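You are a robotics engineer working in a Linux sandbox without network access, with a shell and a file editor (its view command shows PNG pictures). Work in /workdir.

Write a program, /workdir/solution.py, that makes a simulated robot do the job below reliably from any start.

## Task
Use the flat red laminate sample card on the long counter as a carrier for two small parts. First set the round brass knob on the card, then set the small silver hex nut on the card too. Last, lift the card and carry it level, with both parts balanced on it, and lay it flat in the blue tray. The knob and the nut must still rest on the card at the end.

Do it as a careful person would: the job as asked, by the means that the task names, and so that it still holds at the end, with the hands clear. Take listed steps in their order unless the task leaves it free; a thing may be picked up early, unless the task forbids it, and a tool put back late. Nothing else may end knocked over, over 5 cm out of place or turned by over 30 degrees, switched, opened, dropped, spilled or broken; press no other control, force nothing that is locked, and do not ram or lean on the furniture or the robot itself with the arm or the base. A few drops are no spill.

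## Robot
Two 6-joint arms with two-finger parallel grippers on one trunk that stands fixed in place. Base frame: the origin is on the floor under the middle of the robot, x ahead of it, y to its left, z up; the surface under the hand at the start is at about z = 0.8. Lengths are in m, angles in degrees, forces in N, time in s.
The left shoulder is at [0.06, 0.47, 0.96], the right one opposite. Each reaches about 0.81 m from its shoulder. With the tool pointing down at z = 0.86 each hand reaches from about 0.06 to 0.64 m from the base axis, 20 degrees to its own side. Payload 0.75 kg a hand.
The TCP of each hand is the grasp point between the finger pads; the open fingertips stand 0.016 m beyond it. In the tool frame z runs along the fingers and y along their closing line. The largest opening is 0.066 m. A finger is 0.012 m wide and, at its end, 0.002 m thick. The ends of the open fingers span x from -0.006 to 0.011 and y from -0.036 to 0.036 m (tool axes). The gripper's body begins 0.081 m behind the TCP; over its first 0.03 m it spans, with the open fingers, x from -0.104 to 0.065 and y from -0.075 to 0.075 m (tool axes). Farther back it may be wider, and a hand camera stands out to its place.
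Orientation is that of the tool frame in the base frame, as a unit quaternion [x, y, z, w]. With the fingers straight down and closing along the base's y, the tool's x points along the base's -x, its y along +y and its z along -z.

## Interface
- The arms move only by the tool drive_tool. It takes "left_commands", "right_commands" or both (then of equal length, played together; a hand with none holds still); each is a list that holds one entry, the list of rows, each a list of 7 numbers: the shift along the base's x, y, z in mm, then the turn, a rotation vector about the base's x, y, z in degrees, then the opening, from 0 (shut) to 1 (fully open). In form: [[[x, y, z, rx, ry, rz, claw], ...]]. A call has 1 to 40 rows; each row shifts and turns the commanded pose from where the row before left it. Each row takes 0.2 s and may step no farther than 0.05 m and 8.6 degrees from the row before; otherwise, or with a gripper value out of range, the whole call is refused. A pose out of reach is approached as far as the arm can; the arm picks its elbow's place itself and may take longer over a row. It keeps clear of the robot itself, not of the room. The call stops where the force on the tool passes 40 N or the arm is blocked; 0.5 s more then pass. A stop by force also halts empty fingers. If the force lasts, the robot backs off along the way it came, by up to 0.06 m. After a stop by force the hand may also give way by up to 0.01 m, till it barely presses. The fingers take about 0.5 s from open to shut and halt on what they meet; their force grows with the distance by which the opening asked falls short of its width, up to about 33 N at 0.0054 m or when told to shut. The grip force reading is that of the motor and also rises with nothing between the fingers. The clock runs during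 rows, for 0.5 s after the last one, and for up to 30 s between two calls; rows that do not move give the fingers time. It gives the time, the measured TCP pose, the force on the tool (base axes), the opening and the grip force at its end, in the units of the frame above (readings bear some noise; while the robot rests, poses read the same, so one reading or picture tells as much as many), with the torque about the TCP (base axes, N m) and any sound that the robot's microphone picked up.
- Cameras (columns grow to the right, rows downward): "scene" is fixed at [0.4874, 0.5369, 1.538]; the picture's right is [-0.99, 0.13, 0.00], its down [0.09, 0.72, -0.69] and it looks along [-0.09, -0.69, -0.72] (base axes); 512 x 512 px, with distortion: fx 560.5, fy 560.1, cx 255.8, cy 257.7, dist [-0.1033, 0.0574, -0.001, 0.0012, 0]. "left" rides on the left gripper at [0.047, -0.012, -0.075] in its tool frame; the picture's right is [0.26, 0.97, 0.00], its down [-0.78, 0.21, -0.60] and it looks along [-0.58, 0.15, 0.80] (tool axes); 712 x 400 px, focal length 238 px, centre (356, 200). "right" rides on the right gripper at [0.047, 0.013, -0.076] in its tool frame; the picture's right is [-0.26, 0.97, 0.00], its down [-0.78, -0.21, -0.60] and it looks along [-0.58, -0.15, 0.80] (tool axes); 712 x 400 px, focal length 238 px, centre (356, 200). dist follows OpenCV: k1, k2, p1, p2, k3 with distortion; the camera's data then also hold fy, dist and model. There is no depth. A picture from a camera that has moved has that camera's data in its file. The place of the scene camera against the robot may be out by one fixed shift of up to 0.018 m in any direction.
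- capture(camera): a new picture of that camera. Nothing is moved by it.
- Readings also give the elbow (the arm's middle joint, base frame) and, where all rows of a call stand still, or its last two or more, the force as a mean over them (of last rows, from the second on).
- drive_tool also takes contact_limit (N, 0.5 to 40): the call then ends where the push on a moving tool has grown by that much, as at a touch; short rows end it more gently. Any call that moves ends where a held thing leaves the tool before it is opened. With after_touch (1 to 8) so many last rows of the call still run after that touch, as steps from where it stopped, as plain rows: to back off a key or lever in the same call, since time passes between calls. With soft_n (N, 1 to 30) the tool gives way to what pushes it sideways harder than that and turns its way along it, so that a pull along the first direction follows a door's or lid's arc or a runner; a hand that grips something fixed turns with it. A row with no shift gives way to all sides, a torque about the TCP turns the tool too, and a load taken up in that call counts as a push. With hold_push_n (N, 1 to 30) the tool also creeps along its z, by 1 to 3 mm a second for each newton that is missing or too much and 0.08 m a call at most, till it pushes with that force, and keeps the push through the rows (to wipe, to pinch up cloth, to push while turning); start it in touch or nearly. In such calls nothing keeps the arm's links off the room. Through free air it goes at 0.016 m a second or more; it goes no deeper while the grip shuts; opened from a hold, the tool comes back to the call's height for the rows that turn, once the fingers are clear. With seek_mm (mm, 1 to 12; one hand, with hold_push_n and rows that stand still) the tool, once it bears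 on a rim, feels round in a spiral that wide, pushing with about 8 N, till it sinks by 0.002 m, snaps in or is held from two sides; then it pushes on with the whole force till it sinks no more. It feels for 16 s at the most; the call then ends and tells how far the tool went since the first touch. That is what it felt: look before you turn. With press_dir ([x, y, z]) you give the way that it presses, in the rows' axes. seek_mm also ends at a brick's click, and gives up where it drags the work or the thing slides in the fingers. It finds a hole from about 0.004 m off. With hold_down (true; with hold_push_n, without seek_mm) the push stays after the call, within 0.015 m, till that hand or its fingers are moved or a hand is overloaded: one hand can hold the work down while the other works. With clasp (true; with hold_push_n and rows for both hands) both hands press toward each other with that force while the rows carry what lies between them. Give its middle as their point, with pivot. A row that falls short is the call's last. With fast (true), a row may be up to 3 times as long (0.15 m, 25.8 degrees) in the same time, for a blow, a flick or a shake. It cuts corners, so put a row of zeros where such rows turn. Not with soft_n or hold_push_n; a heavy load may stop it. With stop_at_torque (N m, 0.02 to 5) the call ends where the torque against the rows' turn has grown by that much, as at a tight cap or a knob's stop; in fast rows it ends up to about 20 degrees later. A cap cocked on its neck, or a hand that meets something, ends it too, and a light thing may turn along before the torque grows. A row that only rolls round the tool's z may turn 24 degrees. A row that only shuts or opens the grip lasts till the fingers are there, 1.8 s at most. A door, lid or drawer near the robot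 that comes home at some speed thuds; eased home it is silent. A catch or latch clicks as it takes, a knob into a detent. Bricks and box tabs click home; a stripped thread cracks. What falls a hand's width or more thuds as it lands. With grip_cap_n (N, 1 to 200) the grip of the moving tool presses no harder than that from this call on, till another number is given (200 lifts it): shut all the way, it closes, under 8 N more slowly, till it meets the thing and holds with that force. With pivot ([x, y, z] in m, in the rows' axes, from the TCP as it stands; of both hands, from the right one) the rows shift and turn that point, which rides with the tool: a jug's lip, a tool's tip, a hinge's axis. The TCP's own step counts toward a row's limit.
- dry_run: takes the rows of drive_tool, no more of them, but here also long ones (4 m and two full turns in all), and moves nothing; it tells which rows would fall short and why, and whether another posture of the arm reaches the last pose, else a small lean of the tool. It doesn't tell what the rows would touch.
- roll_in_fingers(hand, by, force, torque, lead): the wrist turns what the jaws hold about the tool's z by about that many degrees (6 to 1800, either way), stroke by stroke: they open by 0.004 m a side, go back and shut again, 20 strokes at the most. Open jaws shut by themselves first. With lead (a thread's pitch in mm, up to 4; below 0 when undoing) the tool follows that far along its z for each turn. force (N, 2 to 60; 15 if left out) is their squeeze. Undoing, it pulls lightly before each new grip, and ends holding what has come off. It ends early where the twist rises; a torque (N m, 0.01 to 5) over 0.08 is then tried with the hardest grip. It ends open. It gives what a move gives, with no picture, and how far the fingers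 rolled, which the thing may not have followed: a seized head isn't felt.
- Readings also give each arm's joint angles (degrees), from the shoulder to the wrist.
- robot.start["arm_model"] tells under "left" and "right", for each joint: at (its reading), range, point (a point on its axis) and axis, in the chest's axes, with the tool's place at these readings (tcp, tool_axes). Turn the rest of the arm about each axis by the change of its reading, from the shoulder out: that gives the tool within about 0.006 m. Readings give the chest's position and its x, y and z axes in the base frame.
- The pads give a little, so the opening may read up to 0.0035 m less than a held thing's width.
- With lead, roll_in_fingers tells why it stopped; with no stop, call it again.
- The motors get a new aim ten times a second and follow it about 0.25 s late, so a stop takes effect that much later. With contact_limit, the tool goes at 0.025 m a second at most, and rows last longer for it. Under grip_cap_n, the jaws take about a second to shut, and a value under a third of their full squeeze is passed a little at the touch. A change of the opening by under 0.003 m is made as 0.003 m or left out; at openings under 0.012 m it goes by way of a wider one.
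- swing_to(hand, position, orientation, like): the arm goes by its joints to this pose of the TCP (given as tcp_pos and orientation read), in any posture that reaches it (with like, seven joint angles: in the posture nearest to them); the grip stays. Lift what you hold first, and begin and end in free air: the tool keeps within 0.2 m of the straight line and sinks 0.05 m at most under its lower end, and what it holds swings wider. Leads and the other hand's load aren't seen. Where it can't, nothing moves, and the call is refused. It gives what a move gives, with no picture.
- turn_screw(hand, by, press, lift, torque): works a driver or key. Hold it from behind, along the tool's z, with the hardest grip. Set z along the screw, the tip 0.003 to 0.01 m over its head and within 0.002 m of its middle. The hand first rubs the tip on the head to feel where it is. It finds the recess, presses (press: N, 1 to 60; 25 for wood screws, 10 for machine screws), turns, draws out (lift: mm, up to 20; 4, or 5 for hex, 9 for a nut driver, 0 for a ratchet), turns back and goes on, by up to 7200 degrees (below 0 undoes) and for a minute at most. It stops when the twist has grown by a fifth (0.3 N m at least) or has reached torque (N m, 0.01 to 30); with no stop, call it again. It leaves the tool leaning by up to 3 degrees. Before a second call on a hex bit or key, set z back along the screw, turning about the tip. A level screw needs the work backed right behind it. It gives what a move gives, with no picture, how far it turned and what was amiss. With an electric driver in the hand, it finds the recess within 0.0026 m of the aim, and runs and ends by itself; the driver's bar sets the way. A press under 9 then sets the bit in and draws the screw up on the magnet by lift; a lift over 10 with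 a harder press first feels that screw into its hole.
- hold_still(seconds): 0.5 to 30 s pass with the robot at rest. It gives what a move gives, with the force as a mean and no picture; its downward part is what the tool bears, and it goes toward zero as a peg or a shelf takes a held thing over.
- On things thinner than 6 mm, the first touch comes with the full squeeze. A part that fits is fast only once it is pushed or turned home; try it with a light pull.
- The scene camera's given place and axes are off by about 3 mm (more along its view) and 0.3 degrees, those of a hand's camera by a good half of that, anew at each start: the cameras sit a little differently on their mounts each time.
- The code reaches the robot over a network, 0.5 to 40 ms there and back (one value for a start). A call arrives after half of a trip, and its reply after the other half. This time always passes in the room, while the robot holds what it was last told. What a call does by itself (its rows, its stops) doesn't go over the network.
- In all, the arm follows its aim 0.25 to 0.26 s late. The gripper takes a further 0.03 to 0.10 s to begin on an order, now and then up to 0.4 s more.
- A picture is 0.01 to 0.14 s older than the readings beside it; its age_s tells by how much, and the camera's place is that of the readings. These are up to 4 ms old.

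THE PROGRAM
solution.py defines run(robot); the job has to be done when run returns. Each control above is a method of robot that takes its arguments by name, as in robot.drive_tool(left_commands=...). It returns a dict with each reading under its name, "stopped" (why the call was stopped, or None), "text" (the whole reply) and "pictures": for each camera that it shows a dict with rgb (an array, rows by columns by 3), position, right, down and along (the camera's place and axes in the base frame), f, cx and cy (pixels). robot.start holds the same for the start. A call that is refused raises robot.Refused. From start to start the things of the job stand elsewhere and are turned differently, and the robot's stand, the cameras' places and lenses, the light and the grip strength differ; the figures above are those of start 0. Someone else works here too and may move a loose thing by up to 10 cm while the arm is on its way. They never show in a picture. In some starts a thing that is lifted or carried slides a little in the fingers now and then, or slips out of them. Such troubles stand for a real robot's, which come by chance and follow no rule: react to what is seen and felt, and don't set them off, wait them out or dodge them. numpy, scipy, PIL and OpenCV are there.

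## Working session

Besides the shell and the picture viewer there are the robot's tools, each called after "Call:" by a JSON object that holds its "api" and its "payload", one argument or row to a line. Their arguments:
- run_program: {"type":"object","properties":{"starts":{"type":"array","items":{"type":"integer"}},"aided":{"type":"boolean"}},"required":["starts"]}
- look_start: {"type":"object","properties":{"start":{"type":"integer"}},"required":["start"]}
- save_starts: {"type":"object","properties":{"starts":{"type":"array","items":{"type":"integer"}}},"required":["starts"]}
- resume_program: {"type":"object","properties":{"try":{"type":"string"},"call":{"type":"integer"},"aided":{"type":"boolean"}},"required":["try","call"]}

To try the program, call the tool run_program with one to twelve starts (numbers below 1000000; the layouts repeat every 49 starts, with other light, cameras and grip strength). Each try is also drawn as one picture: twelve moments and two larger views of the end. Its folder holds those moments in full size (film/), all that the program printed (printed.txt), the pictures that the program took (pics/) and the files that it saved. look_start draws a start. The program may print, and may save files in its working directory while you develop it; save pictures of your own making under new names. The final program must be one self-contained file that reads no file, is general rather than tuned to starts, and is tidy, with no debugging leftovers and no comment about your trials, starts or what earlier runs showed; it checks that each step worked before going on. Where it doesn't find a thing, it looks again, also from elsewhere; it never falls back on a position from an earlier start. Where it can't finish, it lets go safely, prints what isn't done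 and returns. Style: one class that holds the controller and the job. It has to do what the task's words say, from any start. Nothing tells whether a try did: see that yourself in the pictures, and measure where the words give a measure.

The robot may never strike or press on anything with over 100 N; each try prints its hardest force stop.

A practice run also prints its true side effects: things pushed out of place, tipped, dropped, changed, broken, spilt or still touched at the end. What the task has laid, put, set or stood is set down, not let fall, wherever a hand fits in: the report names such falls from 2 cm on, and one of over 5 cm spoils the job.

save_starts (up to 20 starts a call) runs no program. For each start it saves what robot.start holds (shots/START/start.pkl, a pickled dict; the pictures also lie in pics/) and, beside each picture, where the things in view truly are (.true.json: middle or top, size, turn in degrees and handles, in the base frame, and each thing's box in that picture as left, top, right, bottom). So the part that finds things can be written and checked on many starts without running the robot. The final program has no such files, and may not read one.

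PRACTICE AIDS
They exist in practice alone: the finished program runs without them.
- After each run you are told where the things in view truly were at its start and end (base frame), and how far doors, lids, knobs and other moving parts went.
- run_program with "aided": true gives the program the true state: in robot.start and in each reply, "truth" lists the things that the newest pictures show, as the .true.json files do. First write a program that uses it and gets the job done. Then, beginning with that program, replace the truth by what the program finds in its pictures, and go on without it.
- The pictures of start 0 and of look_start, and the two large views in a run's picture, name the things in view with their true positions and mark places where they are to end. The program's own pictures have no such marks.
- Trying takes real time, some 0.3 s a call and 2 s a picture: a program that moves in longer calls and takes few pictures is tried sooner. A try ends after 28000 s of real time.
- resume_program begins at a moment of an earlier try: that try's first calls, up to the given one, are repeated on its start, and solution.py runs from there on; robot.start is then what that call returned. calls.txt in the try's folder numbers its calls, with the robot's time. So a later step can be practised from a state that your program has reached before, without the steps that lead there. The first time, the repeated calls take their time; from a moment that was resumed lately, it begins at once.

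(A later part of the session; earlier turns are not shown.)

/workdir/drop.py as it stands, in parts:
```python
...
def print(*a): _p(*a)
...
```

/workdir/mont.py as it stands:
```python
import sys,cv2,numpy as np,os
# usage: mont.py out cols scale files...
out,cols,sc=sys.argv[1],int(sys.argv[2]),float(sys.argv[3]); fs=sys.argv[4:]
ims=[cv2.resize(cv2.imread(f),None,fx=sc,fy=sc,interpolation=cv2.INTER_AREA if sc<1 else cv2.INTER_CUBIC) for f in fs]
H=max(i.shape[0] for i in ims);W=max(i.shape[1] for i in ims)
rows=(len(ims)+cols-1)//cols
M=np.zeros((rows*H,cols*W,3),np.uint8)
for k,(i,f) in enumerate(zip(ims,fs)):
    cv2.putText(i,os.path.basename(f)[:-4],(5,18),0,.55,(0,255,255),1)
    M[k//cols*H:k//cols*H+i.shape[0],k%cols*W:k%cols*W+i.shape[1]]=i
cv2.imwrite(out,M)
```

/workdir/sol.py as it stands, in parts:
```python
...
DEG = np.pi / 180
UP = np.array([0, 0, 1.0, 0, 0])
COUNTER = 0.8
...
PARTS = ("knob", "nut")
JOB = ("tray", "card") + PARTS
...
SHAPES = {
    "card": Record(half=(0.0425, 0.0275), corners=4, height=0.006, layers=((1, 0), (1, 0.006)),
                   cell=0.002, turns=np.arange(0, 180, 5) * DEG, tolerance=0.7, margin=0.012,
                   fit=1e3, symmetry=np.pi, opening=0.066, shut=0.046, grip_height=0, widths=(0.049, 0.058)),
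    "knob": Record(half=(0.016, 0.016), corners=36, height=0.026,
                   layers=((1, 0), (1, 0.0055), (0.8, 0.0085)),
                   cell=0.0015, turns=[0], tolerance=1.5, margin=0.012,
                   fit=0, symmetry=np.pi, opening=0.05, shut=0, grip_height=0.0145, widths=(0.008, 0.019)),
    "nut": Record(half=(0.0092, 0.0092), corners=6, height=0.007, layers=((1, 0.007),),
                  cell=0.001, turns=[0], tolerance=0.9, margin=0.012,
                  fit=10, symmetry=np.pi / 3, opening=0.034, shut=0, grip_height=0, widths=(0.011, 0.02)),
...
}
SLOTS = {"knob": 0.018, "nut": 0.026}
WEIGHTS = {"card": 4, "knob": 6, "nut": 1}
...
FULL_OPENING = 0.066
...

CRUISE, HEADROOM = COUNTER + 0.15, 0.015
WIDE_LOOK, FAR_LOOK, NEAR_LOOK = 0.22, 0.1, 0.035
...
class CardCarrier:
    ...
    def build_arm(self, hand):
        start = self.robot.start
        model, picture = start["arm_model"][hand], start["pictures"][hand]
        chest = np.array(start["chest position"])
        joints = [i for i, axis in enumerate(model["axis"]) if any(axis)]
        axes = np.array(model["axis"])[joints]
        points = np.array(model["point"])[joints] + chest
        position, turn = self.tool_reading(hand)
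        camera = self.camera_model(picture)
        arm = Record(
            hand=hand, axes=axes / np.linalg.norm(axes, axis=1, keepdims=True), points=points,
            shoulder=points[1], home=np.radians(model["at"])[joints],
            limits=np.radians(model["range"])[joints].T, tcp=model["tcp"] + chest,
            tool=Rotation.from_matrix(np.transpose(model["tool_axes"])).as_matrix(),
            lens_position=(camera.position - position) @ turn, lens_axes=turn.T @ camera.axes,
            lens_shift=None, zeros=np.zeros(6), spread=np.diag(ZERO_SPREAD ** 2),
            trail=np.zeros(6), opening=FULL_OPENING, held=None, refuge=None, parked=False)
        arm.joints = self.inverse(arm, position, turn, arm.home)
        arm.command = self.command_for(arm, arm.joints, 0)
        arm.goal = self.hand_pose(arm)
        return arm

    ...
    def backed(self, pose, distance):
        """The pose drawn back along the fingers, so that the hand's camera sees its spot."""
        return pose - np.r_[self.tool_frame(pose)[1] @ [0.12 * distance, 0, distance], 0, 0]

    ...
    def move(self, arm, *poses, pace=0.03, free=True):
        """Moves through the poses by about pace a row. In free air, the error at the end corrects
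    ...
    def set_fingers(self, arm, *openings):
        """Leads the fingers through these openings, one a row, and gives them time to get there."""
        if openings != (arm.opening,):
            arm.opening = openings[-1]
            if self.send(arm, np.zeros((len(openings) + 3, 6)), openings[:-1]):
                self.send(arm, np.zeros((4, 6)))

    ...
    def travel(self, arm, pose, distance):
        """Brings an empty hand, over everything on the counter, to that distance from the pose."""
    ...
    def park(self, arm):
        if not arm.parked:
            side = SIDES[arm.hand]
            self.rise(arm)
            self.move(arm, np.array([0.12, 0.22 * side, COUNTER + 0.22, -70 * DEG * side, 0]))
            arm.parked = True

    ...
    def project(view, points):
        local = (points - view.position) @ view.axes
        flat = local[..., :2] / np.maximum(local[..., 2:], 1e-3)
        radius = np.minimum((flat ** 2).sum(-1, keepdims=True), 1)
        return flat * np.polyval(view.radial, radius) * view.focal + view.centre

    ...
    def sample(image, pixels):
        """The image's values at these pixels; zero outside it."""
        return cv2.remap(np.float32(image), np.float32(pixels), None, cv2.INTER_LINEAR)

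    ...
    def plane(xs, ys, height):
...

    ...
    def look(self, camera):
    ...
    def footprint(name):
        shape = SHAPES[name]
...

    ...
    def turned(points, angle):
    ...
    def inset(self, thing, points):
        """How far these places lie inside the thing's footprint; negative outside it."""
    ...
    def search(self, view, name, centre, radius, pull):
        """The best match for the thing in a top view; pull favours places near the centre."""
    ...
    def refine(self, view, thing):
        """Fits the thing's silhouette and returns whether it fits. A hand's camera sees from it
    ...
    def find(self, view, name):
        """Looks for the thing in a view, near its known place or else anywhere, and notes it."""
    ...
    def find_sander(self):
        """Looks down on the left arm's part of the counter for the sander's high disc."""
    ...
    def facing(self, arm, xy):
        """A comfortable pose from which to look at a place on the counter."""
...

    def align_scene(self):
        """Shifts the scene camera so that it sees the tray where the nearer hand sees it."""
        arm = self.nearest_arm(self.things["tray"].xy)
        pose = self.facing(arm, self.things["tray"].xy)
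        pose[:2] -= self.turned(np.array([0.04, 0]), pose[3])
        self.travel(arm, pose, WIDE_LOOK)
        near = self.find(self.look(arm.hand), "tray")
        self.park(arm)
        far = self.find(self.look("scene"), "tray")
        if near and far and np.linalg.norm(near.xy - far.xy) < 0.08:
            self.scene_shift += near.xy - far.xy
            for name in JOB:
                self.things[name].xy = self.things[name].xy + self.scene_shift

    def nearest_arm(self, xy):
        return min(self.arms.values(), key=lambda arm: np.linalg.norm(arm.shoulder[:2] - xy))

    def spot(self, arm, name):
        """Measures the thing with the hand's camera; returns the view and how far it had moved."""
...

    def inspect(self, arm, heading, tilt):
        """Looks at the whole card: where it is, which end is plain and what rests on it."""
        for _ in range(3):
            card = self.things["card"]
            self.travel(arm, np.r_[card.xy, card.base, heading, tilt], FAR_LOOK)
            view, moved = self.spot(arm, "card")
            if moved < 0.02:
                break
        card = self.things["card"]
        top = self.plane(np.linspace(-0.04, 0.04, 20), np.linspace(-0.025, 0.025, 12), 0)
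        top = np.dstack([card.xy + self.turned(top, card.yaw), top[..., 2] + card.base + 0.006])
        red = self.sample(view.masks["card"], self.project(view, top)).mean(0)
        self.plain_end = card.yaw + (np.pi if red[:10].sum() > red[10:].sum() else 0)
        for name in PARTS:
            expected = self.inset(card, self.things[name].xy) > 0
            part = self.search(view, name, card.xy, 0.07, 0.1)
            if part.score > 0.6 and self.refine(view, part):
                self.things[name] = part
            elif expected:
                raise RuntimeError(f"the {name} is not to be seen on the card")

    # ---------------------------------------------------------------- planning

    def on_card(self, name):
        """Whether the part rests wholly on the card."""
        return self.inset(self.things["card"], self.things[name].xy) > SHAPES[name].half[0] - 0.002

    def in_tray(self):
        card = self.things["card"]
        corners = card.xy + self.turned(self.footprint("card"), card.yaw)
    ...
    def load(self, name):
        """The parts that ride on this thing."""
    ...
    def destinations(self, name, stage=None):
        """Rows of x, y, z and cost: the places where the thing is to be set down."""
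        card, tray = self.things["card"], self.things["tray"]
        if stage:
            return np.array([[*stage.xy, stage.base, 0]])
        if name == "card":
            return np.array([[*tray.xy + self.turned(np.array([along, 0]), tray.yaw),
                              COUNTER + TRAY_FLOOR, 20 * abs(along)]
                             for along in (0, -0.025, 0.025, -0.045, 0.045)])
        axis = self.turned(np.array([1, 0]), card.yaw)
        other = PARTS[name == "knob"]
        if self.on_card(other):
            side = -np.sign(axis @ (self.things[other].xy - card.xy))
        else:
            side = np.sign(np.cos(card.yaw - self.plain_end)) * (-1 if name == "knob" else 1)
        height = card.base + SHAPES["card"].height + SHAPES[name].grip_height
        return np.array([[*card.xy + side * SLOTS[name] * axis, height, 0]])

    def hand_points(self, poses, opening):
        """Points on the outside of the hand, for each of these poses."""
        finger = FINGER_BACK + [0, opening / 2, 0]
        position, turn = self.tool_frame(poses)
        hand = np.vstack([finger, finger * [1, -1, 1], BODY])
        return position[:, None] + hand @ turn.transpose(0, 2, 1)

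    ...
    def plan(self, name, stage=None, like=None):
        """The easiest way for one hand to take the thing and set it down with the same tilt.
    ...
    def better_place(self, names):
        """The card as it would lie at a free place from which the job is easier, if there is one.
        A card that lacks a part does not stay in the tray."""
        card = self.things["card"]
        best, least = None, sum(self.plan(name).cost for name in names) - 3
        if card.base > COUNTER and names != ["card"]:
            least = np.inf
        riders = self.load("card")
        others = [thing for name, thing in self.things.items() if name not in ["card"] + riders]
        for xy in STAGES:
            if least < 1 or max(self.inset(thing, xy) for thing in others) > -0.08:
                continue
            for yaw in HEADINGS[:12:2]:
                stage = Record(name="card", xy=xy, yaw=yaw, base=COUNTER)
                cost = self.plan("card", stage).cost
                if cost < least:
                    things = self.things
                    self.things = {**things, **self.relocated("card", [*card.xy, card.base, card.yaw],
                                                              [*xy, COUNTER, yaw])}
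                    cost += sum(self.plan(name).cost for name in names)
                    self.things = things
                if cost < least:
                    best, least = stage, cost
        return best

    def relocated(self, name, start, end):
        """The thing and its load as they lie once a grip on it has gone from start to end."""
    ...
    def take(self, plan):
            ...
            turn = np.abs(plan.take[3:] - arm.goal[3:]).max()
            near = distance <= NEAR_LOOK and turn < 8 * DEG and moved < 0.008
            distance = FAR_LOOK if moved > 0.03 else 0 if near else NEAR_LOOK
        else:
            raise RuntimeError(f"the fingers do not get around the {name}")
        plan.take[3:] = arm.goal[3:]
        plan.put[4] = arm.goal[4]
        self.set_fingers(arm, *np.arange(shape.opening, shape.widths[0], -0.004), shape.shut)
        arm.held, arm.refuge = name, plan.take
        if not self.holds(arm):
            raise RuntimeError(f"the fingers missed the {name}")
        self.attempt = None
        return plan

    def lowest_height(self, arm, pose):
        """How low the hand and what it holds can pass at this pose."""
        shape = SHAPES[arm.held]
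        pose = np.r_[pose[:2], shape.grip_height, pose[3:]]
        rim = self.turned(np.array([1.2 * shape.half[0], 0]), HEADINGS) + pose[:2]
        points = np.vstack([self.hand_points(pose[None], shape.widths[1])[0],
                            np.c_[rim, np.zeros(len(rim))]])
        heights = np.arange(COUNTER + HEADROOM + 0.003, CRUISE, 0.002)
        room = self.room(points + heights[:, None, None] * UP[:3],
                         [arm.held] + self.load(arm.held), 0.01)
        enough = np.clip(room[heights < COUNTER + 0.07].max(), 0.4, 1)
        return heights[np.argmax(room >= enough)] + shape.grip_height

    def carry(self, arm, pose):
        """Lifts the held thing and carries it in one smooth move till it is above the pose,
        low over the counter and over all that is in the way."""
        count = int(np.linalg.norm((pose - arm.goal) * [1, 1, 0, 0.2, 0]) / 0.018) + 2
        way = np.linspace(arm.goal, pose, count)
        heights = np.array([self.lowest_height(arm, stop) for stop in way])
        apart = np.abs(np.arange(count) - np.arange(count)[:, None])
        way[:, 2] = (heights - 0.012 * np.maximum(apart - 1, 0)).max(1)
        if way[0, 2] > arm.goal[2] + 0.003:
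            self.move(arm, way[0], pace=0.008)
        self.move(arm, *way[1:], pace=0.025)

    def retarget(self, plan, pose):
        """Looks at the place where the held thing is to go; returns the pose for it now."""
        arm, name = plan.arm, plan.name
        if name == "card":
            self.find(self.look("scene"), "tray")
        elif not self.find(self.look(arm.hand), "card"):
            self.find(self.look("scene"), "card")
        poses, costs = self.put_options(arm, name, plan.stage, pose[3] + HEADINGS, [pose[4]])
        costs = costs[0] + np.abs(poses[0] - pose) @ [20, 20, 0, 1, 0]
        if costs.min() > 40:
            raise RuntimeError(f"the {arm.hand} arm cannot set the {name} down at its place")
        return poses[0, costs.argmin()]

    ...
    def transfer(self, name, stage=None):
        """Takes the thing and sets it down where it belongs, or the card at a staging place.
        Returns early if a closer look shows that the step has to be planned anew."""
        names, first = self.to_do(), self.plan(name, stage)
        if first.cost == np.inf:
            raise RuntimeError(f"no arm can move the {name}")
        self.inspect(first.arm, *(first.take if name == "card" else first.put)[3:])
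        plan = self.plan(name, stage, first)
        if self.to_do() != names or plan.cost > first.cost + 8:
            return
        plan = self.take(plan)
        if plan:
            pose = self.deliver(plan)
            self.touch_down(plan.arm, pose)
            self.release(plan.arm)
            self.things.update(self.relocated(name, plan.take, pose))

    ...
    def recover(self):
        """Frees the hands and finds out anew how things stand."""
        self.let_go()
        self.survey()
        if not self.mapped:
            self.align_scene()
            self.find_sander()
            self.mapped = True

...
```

Call:
{"api": "run_program", "payload": {
  "starts": [3,4,7,8,34],
  "aided": true
}}

```text
start 3: the program ran to its end; ended at 371 s after 312 calls; force stops 0; side effects: none; picture: runs/015_start3/film.png
truly, at the start (base frame, m): cabinet knob middle [0.344, 0.071, 0.813], turned 65.0 degrees; laminate sample middle [0.436, -0.139, 0.803], turned -152.0 degrees; hex nut middle [0.499, -0.016, 0.803], turned 100.0 degrees; parts tray middle [0.452, -0.408, 0.82], turned 128.0 degrees; disc sander switch middle [0.376, 0.33, 0.871], slid to -0.0 (shut 0.0, open 0.012); disc sander middle [0.373, 0.336, 0.856], turned -58.0 degrees
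truly, at the end (base frame, m): cabinet knob middle [0.444, -0.142, 0.819], turned 77.0 degrees; laminate sample middle [0.447, -0.129, 0.803], turned -144.0 degrees; hex nut middle [0.475, -0.11, 0.809], turned 40.0 degrees; parts tray middle [0.452, -0.408, 0.82], turned 128.0 degrees; masonry bit middle [0.67, -0.001, 0.805], turned -82.0 degrees; disc sander switch middle [0.376, 0.33, 0.871], slid to -0.0 (shut 0.0, open 0.012); disc sander middle [0.373, 0.336, 0.856], turned -58.0 degrees
truly, parts that move: disc sander switch slides from 0 (shut) to 12 (open) mm: -0 at the start, -0 to -0 on the way, -0 at the end
[h4 n2/0>0 k3/0][h8 n2/0>0 k1/0][h5 n2/1>0 k3/0][h8 n4/0>0 k5/0][h11 n2/0>0 k1/0][h12 n2/0>0 k6/0][h17 n3/0>0 k2/0][h18 n17/0>0 k3/0]

start 4: the program ran to its end; ended at 357 s after 298 calls; force stops 0; side effects: none; picture: runs/015_start4/film.png
truly, at the start (base frame, m): cabinet knob middle [0.316, 0.08, 0.813], turned 88.0 degrees; laminate sample middle [0.305, -0.011, 0.803], turned 35.0 degrees; hex nut middle [0.481, 0.005, 0.803], turned -132.0 degrees; parts tray middle [0.529, -0.315, 0.82], turned -86.0 degrees; disc sander switch middle [0.376, 0.38, 0.871], slid to -0.0 (shut 0.0, open 0.012); disc sander middle [0.373, 0.386, 0.856], turned -58.0 degrees; masonry bit middle [0.67, 0.049, 0.805], turned -82.0 degrees
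truly, at the end (base frame, m): cabinet knob middle [0.314, 0.006, 0.819], turned 89.0 degrees; laminate sample middle [0.306, 0.003, 0.803], turned 34.0 degrees; hex nut middle [0.278, -0.002, 0.809], turned 178.0 degrees; parts tray middle [0.529, -0.315, 0.82], turned -86.0 degrees; disc sander switch middle [0.376, 0.38, 0.871], slid to -0.0 (shut 0.0, open 0.012); disc sander middle [0.373, 0.386, 0.856], turned -58.0 degrees; masonry bit middle [0.67, 0.049, 0.805], turned -82.0 degrees
truly, parts that move: disc sander switch slides from 0 (shut) to 12 (open) mm: -0 at the start, -0 to -0 on the way, -0 at the end
[h4 n6/1>0 k2/0][h8 n3/0>0 k2/0][h4 n3/0>0 k0/0][h9 n8/0>0 k3/0][h13 n0/1>0 k2/0][h12 n5/1>0 k3/0][h18 n4/1>0 k3/0][h17 n4/1>0 k6/0]

start 7: the program ran to its end; ended at 295 s after 242 calls; force stops 0; side effects: nut tipped; nut doesn't lie flat; picture: runs/015_start7/film.png
truly, at the start (base frame, m): cabinet knob middle [0.429, 0.014, 0.813], turned 69.0 degrees; laminate sample middle [0.345, -0.01, 0.803], turned -126.0 degrees; hex nut middle [0.472, -0.168, 0.803], turned 40.0 degrees; parts tray middle [0.517, -0.368, 0.82], turned -67.0 degrees; disc sander switch middle [0.376, 0.33, 0.871], slid to -0.0 (shut 0.0, open 0.012); disc sander middle [0.373, 0.336, 0.856], turned -58.0 degrees
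truly, at the end (base frame, m): cabinet knob middle [0.358, -0.015, 0.819], turned 65.0 degrees; laminate sample middle [0.362, -0.012, 0.803], turned -121.0 degrees; hex nut middle [0.368, 0.008, 0.814], turned -4.0 degrees; parts tray middle [0.517, -0.368, 0.82], turned -67.0 degrees; disc sander middle [0.373, 0.336, 0.856], turned -58.0 degrees; masonry bit middle [0.67, -0.001, 0.805], turned -82.0 degrees
truly, parts that move: disc sander switch slides from 0 (shut) to 12 (open) mm: -0 at the start, -0 to -0 on the way, -0 at the end
[h6 n5/0>0 k4/0][h9 n2/1>0 k8/0][h5 n3/0>0 k3/0][h9 n1/0>0 k5/0][h13 n2/0>0 k1/0][h12 n7/1>90 k5/0]

start 8: the program ran to its end; ended at 358 s after 300 calls; force stops 0; side effects: none; picture: runs/015_start8/film.png
truly, at the start (base frame, m): cabinet knob middle [0.456, 0.087, 0.813], turned 51.0 degrees; laminate sample middle [0.361, -0.022, 0.803], turned 26.0 degrees; hex nut middle [0.562, -0.069, 0.803], turned -157.0 degrees; parts tray middle [0.479, -0.254, 0.82], turned -130.0 degrees; disc sander switch middle [0.376, 0.38, 0.871], slid to -0.0 (shut 0.0, open 0.012); disc sander middle [0.373, 0.386, 0.856], turned -58.0 degrees; masonry bit middle [0.67, 0.049, 0.805], turned -82.0 degrees
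truly, at the end (base frame, m): cabinet knob middle [0.372, -0.013, 0.819], turned 61.0 degrees; laminate sample middle [0.364, -0.019, 0.803], turned 45.0 degrees; hex nut middle [0.346, -0.033, 0.809], turned 169.0 degrees; parts tray middle [0.479, -0.254, 0.82], turned -130.0 degrees; masonry bit middle [0.67, 0.049, 0.805], turned -82.0 degrees; disc sander switch middle [0.376, 0.38, 0.871], slid to -0.0 (shut 0.0, open 0.012); disc sander middle [0.373, 0.386, 0.856], turned -58.0 degrees
truly, parts that move: disc sander switch slides from 0 (shut) to 12 (open) mm: -0 at the start, -0 to -0 on the way, -0 at the end
[h4 n2/1>0 k4/0][h9 n0/1>0 k3/0][h6 n5/0>0 k4/0][h10 n1/1>0 k3/0][h10 n4/0>0 k3/0][h13 n6/0>0 k14/0][h18 n6/1>0 k1/0][h18 n5/0>0 k8/0]

start 34: the program ran to its end; ended at 282 s after 219 calls; force stops 0; side effects: nut tipped; picture: runs/015_start34/film.png
truly, at the start (base frame, m): cabinet knob middle [0.4, 0.031, 0.813], turned -116.0 degrees; laminate sample middle [0.35, -0.068, 0.803], turned 158.0 degrees; hex nut middle [0.511, -0.089, 0.803], turned 93.0 degrees; parts tray middle [0.407, -0.36, 0.82], turned 100.0 degrees; disc sander switch middle [0.376, 0.38, 0.871], slid to -0.0 (shut 0.0, open 0.012); disc sander middle [0.373, 0.386, 0.856], turned -58.0 degrees
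truly, at the end (base frame, m): cabinet knob middle [0.338, -0.071, 0.819], turned -124.0 degrees; laminate sample middle [0.347, -0.077, 0.803], turned 149.0 degrees; hex nut middle [0.369, -0.081, 0.814], turned 0.0 degrees; parts tray middle [0.407, -0.36, 0.82], turned 100.0 degrees; masonry bit middle [0.67, 0.049, 0.805], turned -82.0 degrees
truly, parts that move: disc sander switch slides from 0 (shut) to 12 (open) mm: -0 at the start, -0 to -0 on the way, -0 at the end
[h5 n4/0>0 k3/0][h10 n0/1>0 k8/0][h6 n4/0>0 k2/0][h10 n6/1>0 k5/0][h14 n8/0>90 k2/0]
```

```bash
cd /workdir && ls runs/014_start87/pics | grep right.png | tail -3; python3 mont.py m.png 2 1.0 runs/014_start87/pics/$(ls runs/014_start87/pics | grep right.png | tail -1) runs/015_start7/pics/$(ls runs/015_start7/pics | grep right.png | tail -1) runs/015_start34/pics/$(ls runs/015_start34/pics | grep right.png | tail -1) $(ls runs/012_start19/pics/*right.png | tail -2 | head -1)
```

```text
384_right.png
390_right.png
396_right.png
```

View /workdir/m.png

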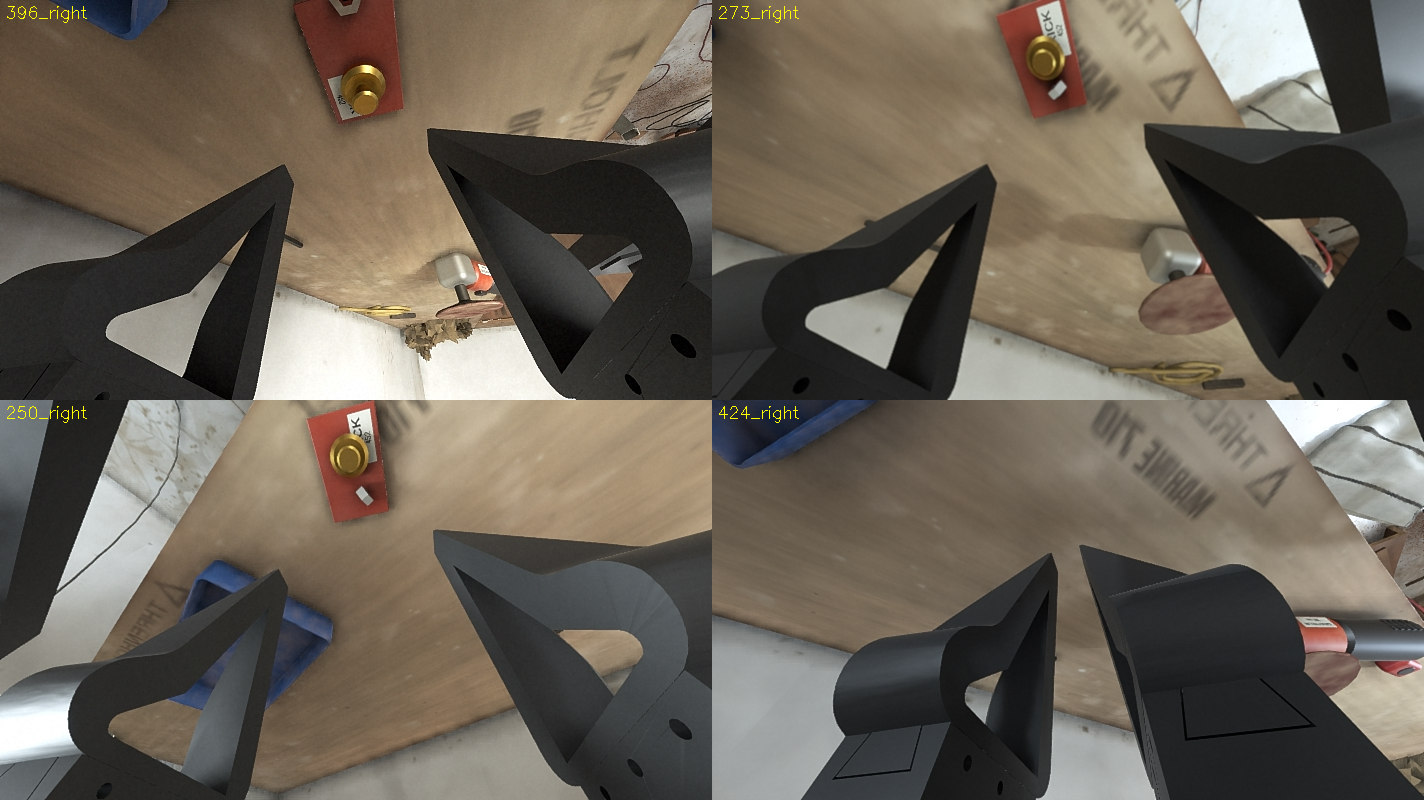

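```bash
cd /workdir && cat > moves.py <<'E'
import pickle,sys,glob,numpy as np
np.set_printoptions(precision=0,suppress=True,linewidth=200)
for d in sorted(sum([glob.glob(a) for a in sys.argv[1:]],[])):
    s,l=pickle.load(open(d+'/log.pkl','rb')); P={}; held=None; out=[]; hl=0
    for k,n,a,r in l:
        if k=='move':
            held=r['held']; hl=n if held else hl; continue
        for t in r.get('truth') or []:
            c=np.array(t['centre'])*1000; nm=t['name']
            if nm in P and np.linalg.norm(c-P[nm][0])>(25 if nm[:3] in('lam','cab','hex') else 3) and (n-hl>3 and P[nm][1]>hl or nm[:3] not in('lam','cab','hex')) and not (k=='drive' and np.array(list(a.values())[0])[0,-1,6] in (0,) ) and abs(c[2]-P[nm][0][2])<2: out.append(f"{nm[-5:]} {np.linalg.norm(c-P[nm][0]):.0f}mm@{P[nm][1]}-{n}")
            P[nm]=(c,n)
    if out: print(d[5:],out)
E
python3 moves.py 'runs/01[234]*'; grep -n " go " runs/014_start81/trace.txt | sed -n 1,12p | cut -c1-80
```

```text
1:  1 t3 l go [ 120.  220. 1020.][-70.   0.] e[ 0.7 -2.7 -2. ][ 0.2 -0.4] F[  4.
2:  2 t6 r go [ 120. -220. 1020.][70.  0.] e[ 1.9 -0.3 -1. ][-0.2 -0.4] F[ 3.7 1
9:  4 t12 r go [ 489.  -306.8 1021.6][20.8  6.9] e[-0.8 -0.5 -1.5][ 0.1 -0.3] F[
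12:  6 t15 r go [ 120. -220. 1020.][70.  0.] e[-0.4 -1.1 -0.7][0.1 0.1] F[4.5 9.
15:  8 t20 l go [ 413.4  326.4 1100. ][-22.1   0. ] e[-2.7  1.4  1.2][-0.1 -0. ]
17:  10 t23 l go [ 120.  220. 1020.][-70.   0.] e[-1.2 -1.   1.9][ 0.4 -0. ] F[0
19:  11 t26 r go [442.2 -35.9 950. ][45. 20.] e[-0.6  4.3 -2.3][-0.1 -0.1] F[-14
20:  12 t27 r go [442.2 -35.9 898.1][45. 20.] e[-1.3  1.5 -1.6][-0.  0.] F[0.5 2
26:  14 t29 r go [436.3 -41.8 950. ][45. 20.] e[ 0.3 -0.4  2.3][0.1 0.2] F[ 0.8 
27:  15 t31 r go [318.6 -52.7 950. ][45. 20.] e[ 0.7 -2.5  3.3][-0.3 -0.1] F[ 8.
28:  16 t32 r go [318.6 -52.7 910.1][45. 20.] e[-0.4 -2.5  0.9][-0.1  0. ] F[1.7
31:  19 t35 r go [332.5 -48.1 846.3][48. 20.] e[-1.1  0.2 -1.2][0.2 0. ] F[-0.5 Traceback (most recent call last):
  File "/workdir/moves.py", line 8, in <module>
    for t in r.get('truth') or []:
             ^^^^^
AttributeError: 'NoneType' object has no attribute 'get'
```

```bash
cd /workdir && sed -i "s/        for t in r.get('truth') or \[\]:/        if k=='slid': continue\n&/" moves.py && python3 moves.py 'runs/01[234]*'; python3 - <<'E'
import pickle,numpy as np
s,l=pickle.load(open('runs/014_start81/log.pkl','rb'))
p=None
for k,n,a,r in l:
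    if k in('drive','cap'):
        for t in r.get('truth') or []:
            if t['name']=='parts tray':
                if p is None or abs(t['centre'][0]-p)>.003: print(n,k,t['centre'])
                p=t['centre'][0]
E
grep -n "TRANSFER\|GRIP" -B1 runs/014_start81/trace.txt | cut -c1-90
```

```text
013_start0 [' knob 73mm@20-21']
013_start15 [' knob 67mm@47-48']
013_start19 [' knob 67mm@18-19']
013_start2 [' knob 60mm@20-21']
013_start25 ['x nut 99mm@84-85']
013_start9 [' knob 85mm@57-58']
014_start19 [' tray 4mm@117-118']
014_start81 [' tray 71mm@56-57']
014_start90 ['ample 70mm@13-14']
014_start92 [' knob 53mm@18-19']
014_start94 ['x nut 61mm@57-58']
1 drive [0.519, -0.299, 0.82]
57 drive [0.562, -0.243, 0.82]
17-  10 t23 l go [ 120.  220. 1020.][-70.   0.] e[-1.2 -1.   1.9][ 0.4 -0. ] F[0.9 1.5 5.7
18:TRANSFER knob None card[454. -20. 803.]y113t0 knob[330. -40. 813.]y55t0 nut[ 498. -126.
--
45-  31 see r knob ok=True [339.2 -36.3] y2 b0.800 s1.47 err[9.2 3.7] z[-0.3 -0.4 -0.3  1.
46:  GRIP w14.6 f24.0 card[454. -20. 803.]y113t0 knob[331. -41. 813.]y54t1 nut[ 498. -126.
--
65-  after card[454. -20. 803.]y113t0 knob[449.  -3. 819.]y54t0 nut[ 498. -126.  803.]y-62
66:TRANSFER nut None card[454. -20. 803.]y113t0 knob[449.  -3. 819.]y54t0 nut[ 498. -126. 
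--
92-  68 see r nut ok=True [ 505.2 -118.7] y-30 b0.800 s1.12 err[7.2 7.3] z[-0.4 -0.1 -0.4 
93:  GRIP w17.0 f25.8 card[454. -20. 803.]y113t0 knob[449.  -3. 819.]y54t0 nut[ 497. -125.
--
108-  after card[455. -19. 803.]y113t0 knob[450.  -2. 819.]y54t0 nut[464. -42. 809.]y-33t0
109:TRANSFER card None card[455. -19. 803.]y113t0 knob[450.  -2. 819.]y54t0 nut[464. -42. 
--
131-  98 see r card ok=True [457.3 -13.1] y115 b0.800 s1.14 err[2.3 5.9] z[-0.3 -0.3 -0.1 
132:  GRIP w54.0 f25.6 card[452. -20. 803.]y113t0 knob[448.  -3. 819.]y54t0 nut[462. -43. 
```

```bash
cd /workdir && cp sol.py sol_v3.py && python3 - <<'E'
s=open('sol.py').read()
def rep(a,b,n=1):
    global s
    assert s.count(a)==n,(s.count(a),a)
    s=s.replace(a,b)
def between(a,b,new):
    global s
    i=s.index(a); j=s.index(b,i); s=s[:i]+new+s[j:]
rep('CRUISE, HEADROOM = COUNTER + 0.15, 0.015','CRUISE, SKIM, HEADROOM = COUNTER + 0.15, COUNTER + 0.01, 0.014')
rep('''@ [0.12 * distance, 0, distance], 0, 0]''','''@ [0.25 * distance, 0, distance], 0, 0]''')
between('    def lowest_height(','    def retarget(','''    def lowest_height(self, arm, pose):
        """How low the hand and what it holds can pass at this pose."""
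        shape, thing = SHAPES[arm.held], self.relocated(arm.held, arm.grip, pose)[arm.held]
        rim = thing.xy + self.turned(self.footprint(arm.held), thing.yaw)
        rim = np.vstack([rim, (rim + np.roll(rim, 1, 0)) / 2])
        pose = np.r_[pose[:2], shape.grip_height, pose[3:]]
        points = np.vstack([self.hand_points(pose[None], shape.widths[1])[0],
                            np.c_[rim, np.zeros(len(rim))]])
        heights = np.arange(SKIM, CRUISE, 0.002)
        room = self.room(points + heights[:, None, None] * UP[:3],
                         [arm.held] + self.load(arm.held), 0.01)
        enough = np.clip(room[heights < COUNTER + 0.07].max(), 0.4, 0.99)
        return heights[np.argmax(room >= enough)] + shape.grip_height

    def carry(self, arm, pose):
        """Lifts the held thing and carries it in one smooth move till it is above the pose,
        low over the counter and over all that is in the way."""
        count = int(np.linalg.norm((pose - arm.goal) * [1, 1, 0, 0.2, 0]) / 0.018) + 2
        way = np.linspace(arm.goal, pose, count)
        heights = np.array([self.lowest_height(arm, stop) for stop in way])
        apart = np.abs(np.arange(count) - np.arange(count)[:, None])
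        way[:, 2] = (heights - 0.016 * apart).max(1)
        if way[0, 2] > arm.goal[2] + 0.003:
            self.move(arm, way[0], pace=0.008)
        self.move(arm, *way[1:], pace=0.025)

''')
rep('''        arm.held, arm.refuge = name, plan.take
''','''        arm.held, arm.grip, arm.refuge = name, plan.take, plan.take
''')
rep('''held=None, refuge=None, parked=False)''','''parked=False,
            held=None, grip=None, refuge=None)''')
between('    def align_scene(','    def nearest_arm(','''    def align_scene(self, arm, heading, tilt):
        """Shifts the scene camera so that it sees the tray where this hand sees it."""
        centre = self.things["tray"].xy - self.turned(np.array([0.015, 0]), heading)
        self.travel(arm, np.r_[centre, COUNTER, heading, tilt], WIDE_LOOK)
        near = self.find(self.look(arm.hand), "tray")
        self.park(arm)
        far = self.find(self.look("scene"), "tray")
        shift = near.xy - far.xy if near and far else np.zeros(2)
        if np.linalg.norm(shift) < 0.06:
            self.scene_shift += shift

''')
rep('''            self.align_scene()
            self.find_sander()
''','''            arm = self.nearest_arm(self.things["tray"].xy)
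            self.align_scene(arm, *self.facing(arm, self.things["tray"].xy)[3:])
            for name in JOB:
                self.things[name].xy = self.things[name].xy + self.scene_shift
            self.find_sander()
''')
rep('''        self.inspect(first.arm, *(first''','''        if name == "card" and not stage:
            self.align_scene(first.arm, *first.put[3:])
        self.inspect(first.arm, *(first''')
between('    def inspect(','    # ---------------------------------------------------------------- planning','''    def inspect(self, arm, heading, tilt):
        """Looks at the whole card: where it is, which end is plain and what rests on it.
        If a part that should be there is not to be seen, it looks from another side."""
        for attempt in range(4):
            card = self.things["card"]
            self.travel(arm, np.r_[card.xy, card.base, heading, tilt], FAR_LOOK)
            self.set_fingers(arm, FULL_OPENING)
            view, moved = self.spot(arm, "card")
            if moved > 0.02:
                continue
            card, missing = self.things["card"], []
            top = self.plane(np.linspace(-0.04, 0.04, 20), np.linspace(-0.025, 0.025, 12), 0)
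            top = np.dstack([card.xy + self.turned(top, card.yaw), top[..., 2] + card.base + 0.006])
            red = self.sample(view.masks["card"], self.project(view, top)).mean(0)
            self.plain_end = card.yaw + (np.pi if red[:10].sum() > red[10:].sum() else 0)
            for name in PARTS:
                part = self.search(view, name, card.xy, 0.07, 0.1)
                if part.score > SHAPES[name].certain and self.refine(view, part):
                    self.things[name] = part
                elif self.inset(card, self.things[name].xy) > 0:
                    missing.append(name)
            if not missing:
                return
            heading, tilt = self.facing(arm, card.xy)[3:] + [(-1) ** attempt * 35 * DEG, 0]
        raise RuntimeError("the card does not bear what it should")

''')
rep('tolerance=1.5, margin=0.012,\n                   fit=0,','tolerance=1.5, margin=0.012, certain=0.7,\n                   fit=0,')
rep('tolerance=0.9, margin=0.012,','tolerance=0.9, margin=0.012, certain=0.8,')
between('''        axis = self.turned(np.array([1, 0]), card.yaw)
''','    def hand_points(','''        half, other = SHAPES[name].half[0], self.things[PARTS[name == "knob"]]
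        limit = np.array(SHAPES["card"].half) - half - 0.005
        slots = self.plane(*np.linspace(-limit, limit, 21).T, 0)[..., :2].reshape(-1, 2)
        slots = card.xy + self.turned(slots, card.yaw)
        liked = card.xy + self.turned(np.array([SLOTS[name], 0]), self.plain_end)
        crowding = np.maximum(0.016 + half + self.inset(other, slots), 0)
        best = (np.linalg.norm(slots - liked, axis=1) + 6 * crowding).argmin()
        height = card.base + SHAPES["card"].height + SHAPES[name].grip_height
        return np.array([[*slots[best], height, 0]])

''')
rep('SLOTS = {"knob": 0.018, "nut": 0.026}','SLOTS = {"knob": -0.018, "nut": 0.026}')
rep('''        riders = self.load("card")
''','''        riders = self.load("card")
        if any(self.inset(card, self.things[name].xy) > -0.01 for name in names[:-1]):
            return None
''')
open('sol.py','w').write(s)
E
grep -n "plain_end" sol.py
```

```text
91:        self.plain_end = 0
679:            self.plain_end = card.yaw + (np.pi if red[:10].sum() > red[10:].sum() else 0)
729:        liked = card.xy + self.turned(np.array([SLOTS[name], 0]), self.plain_end)
```

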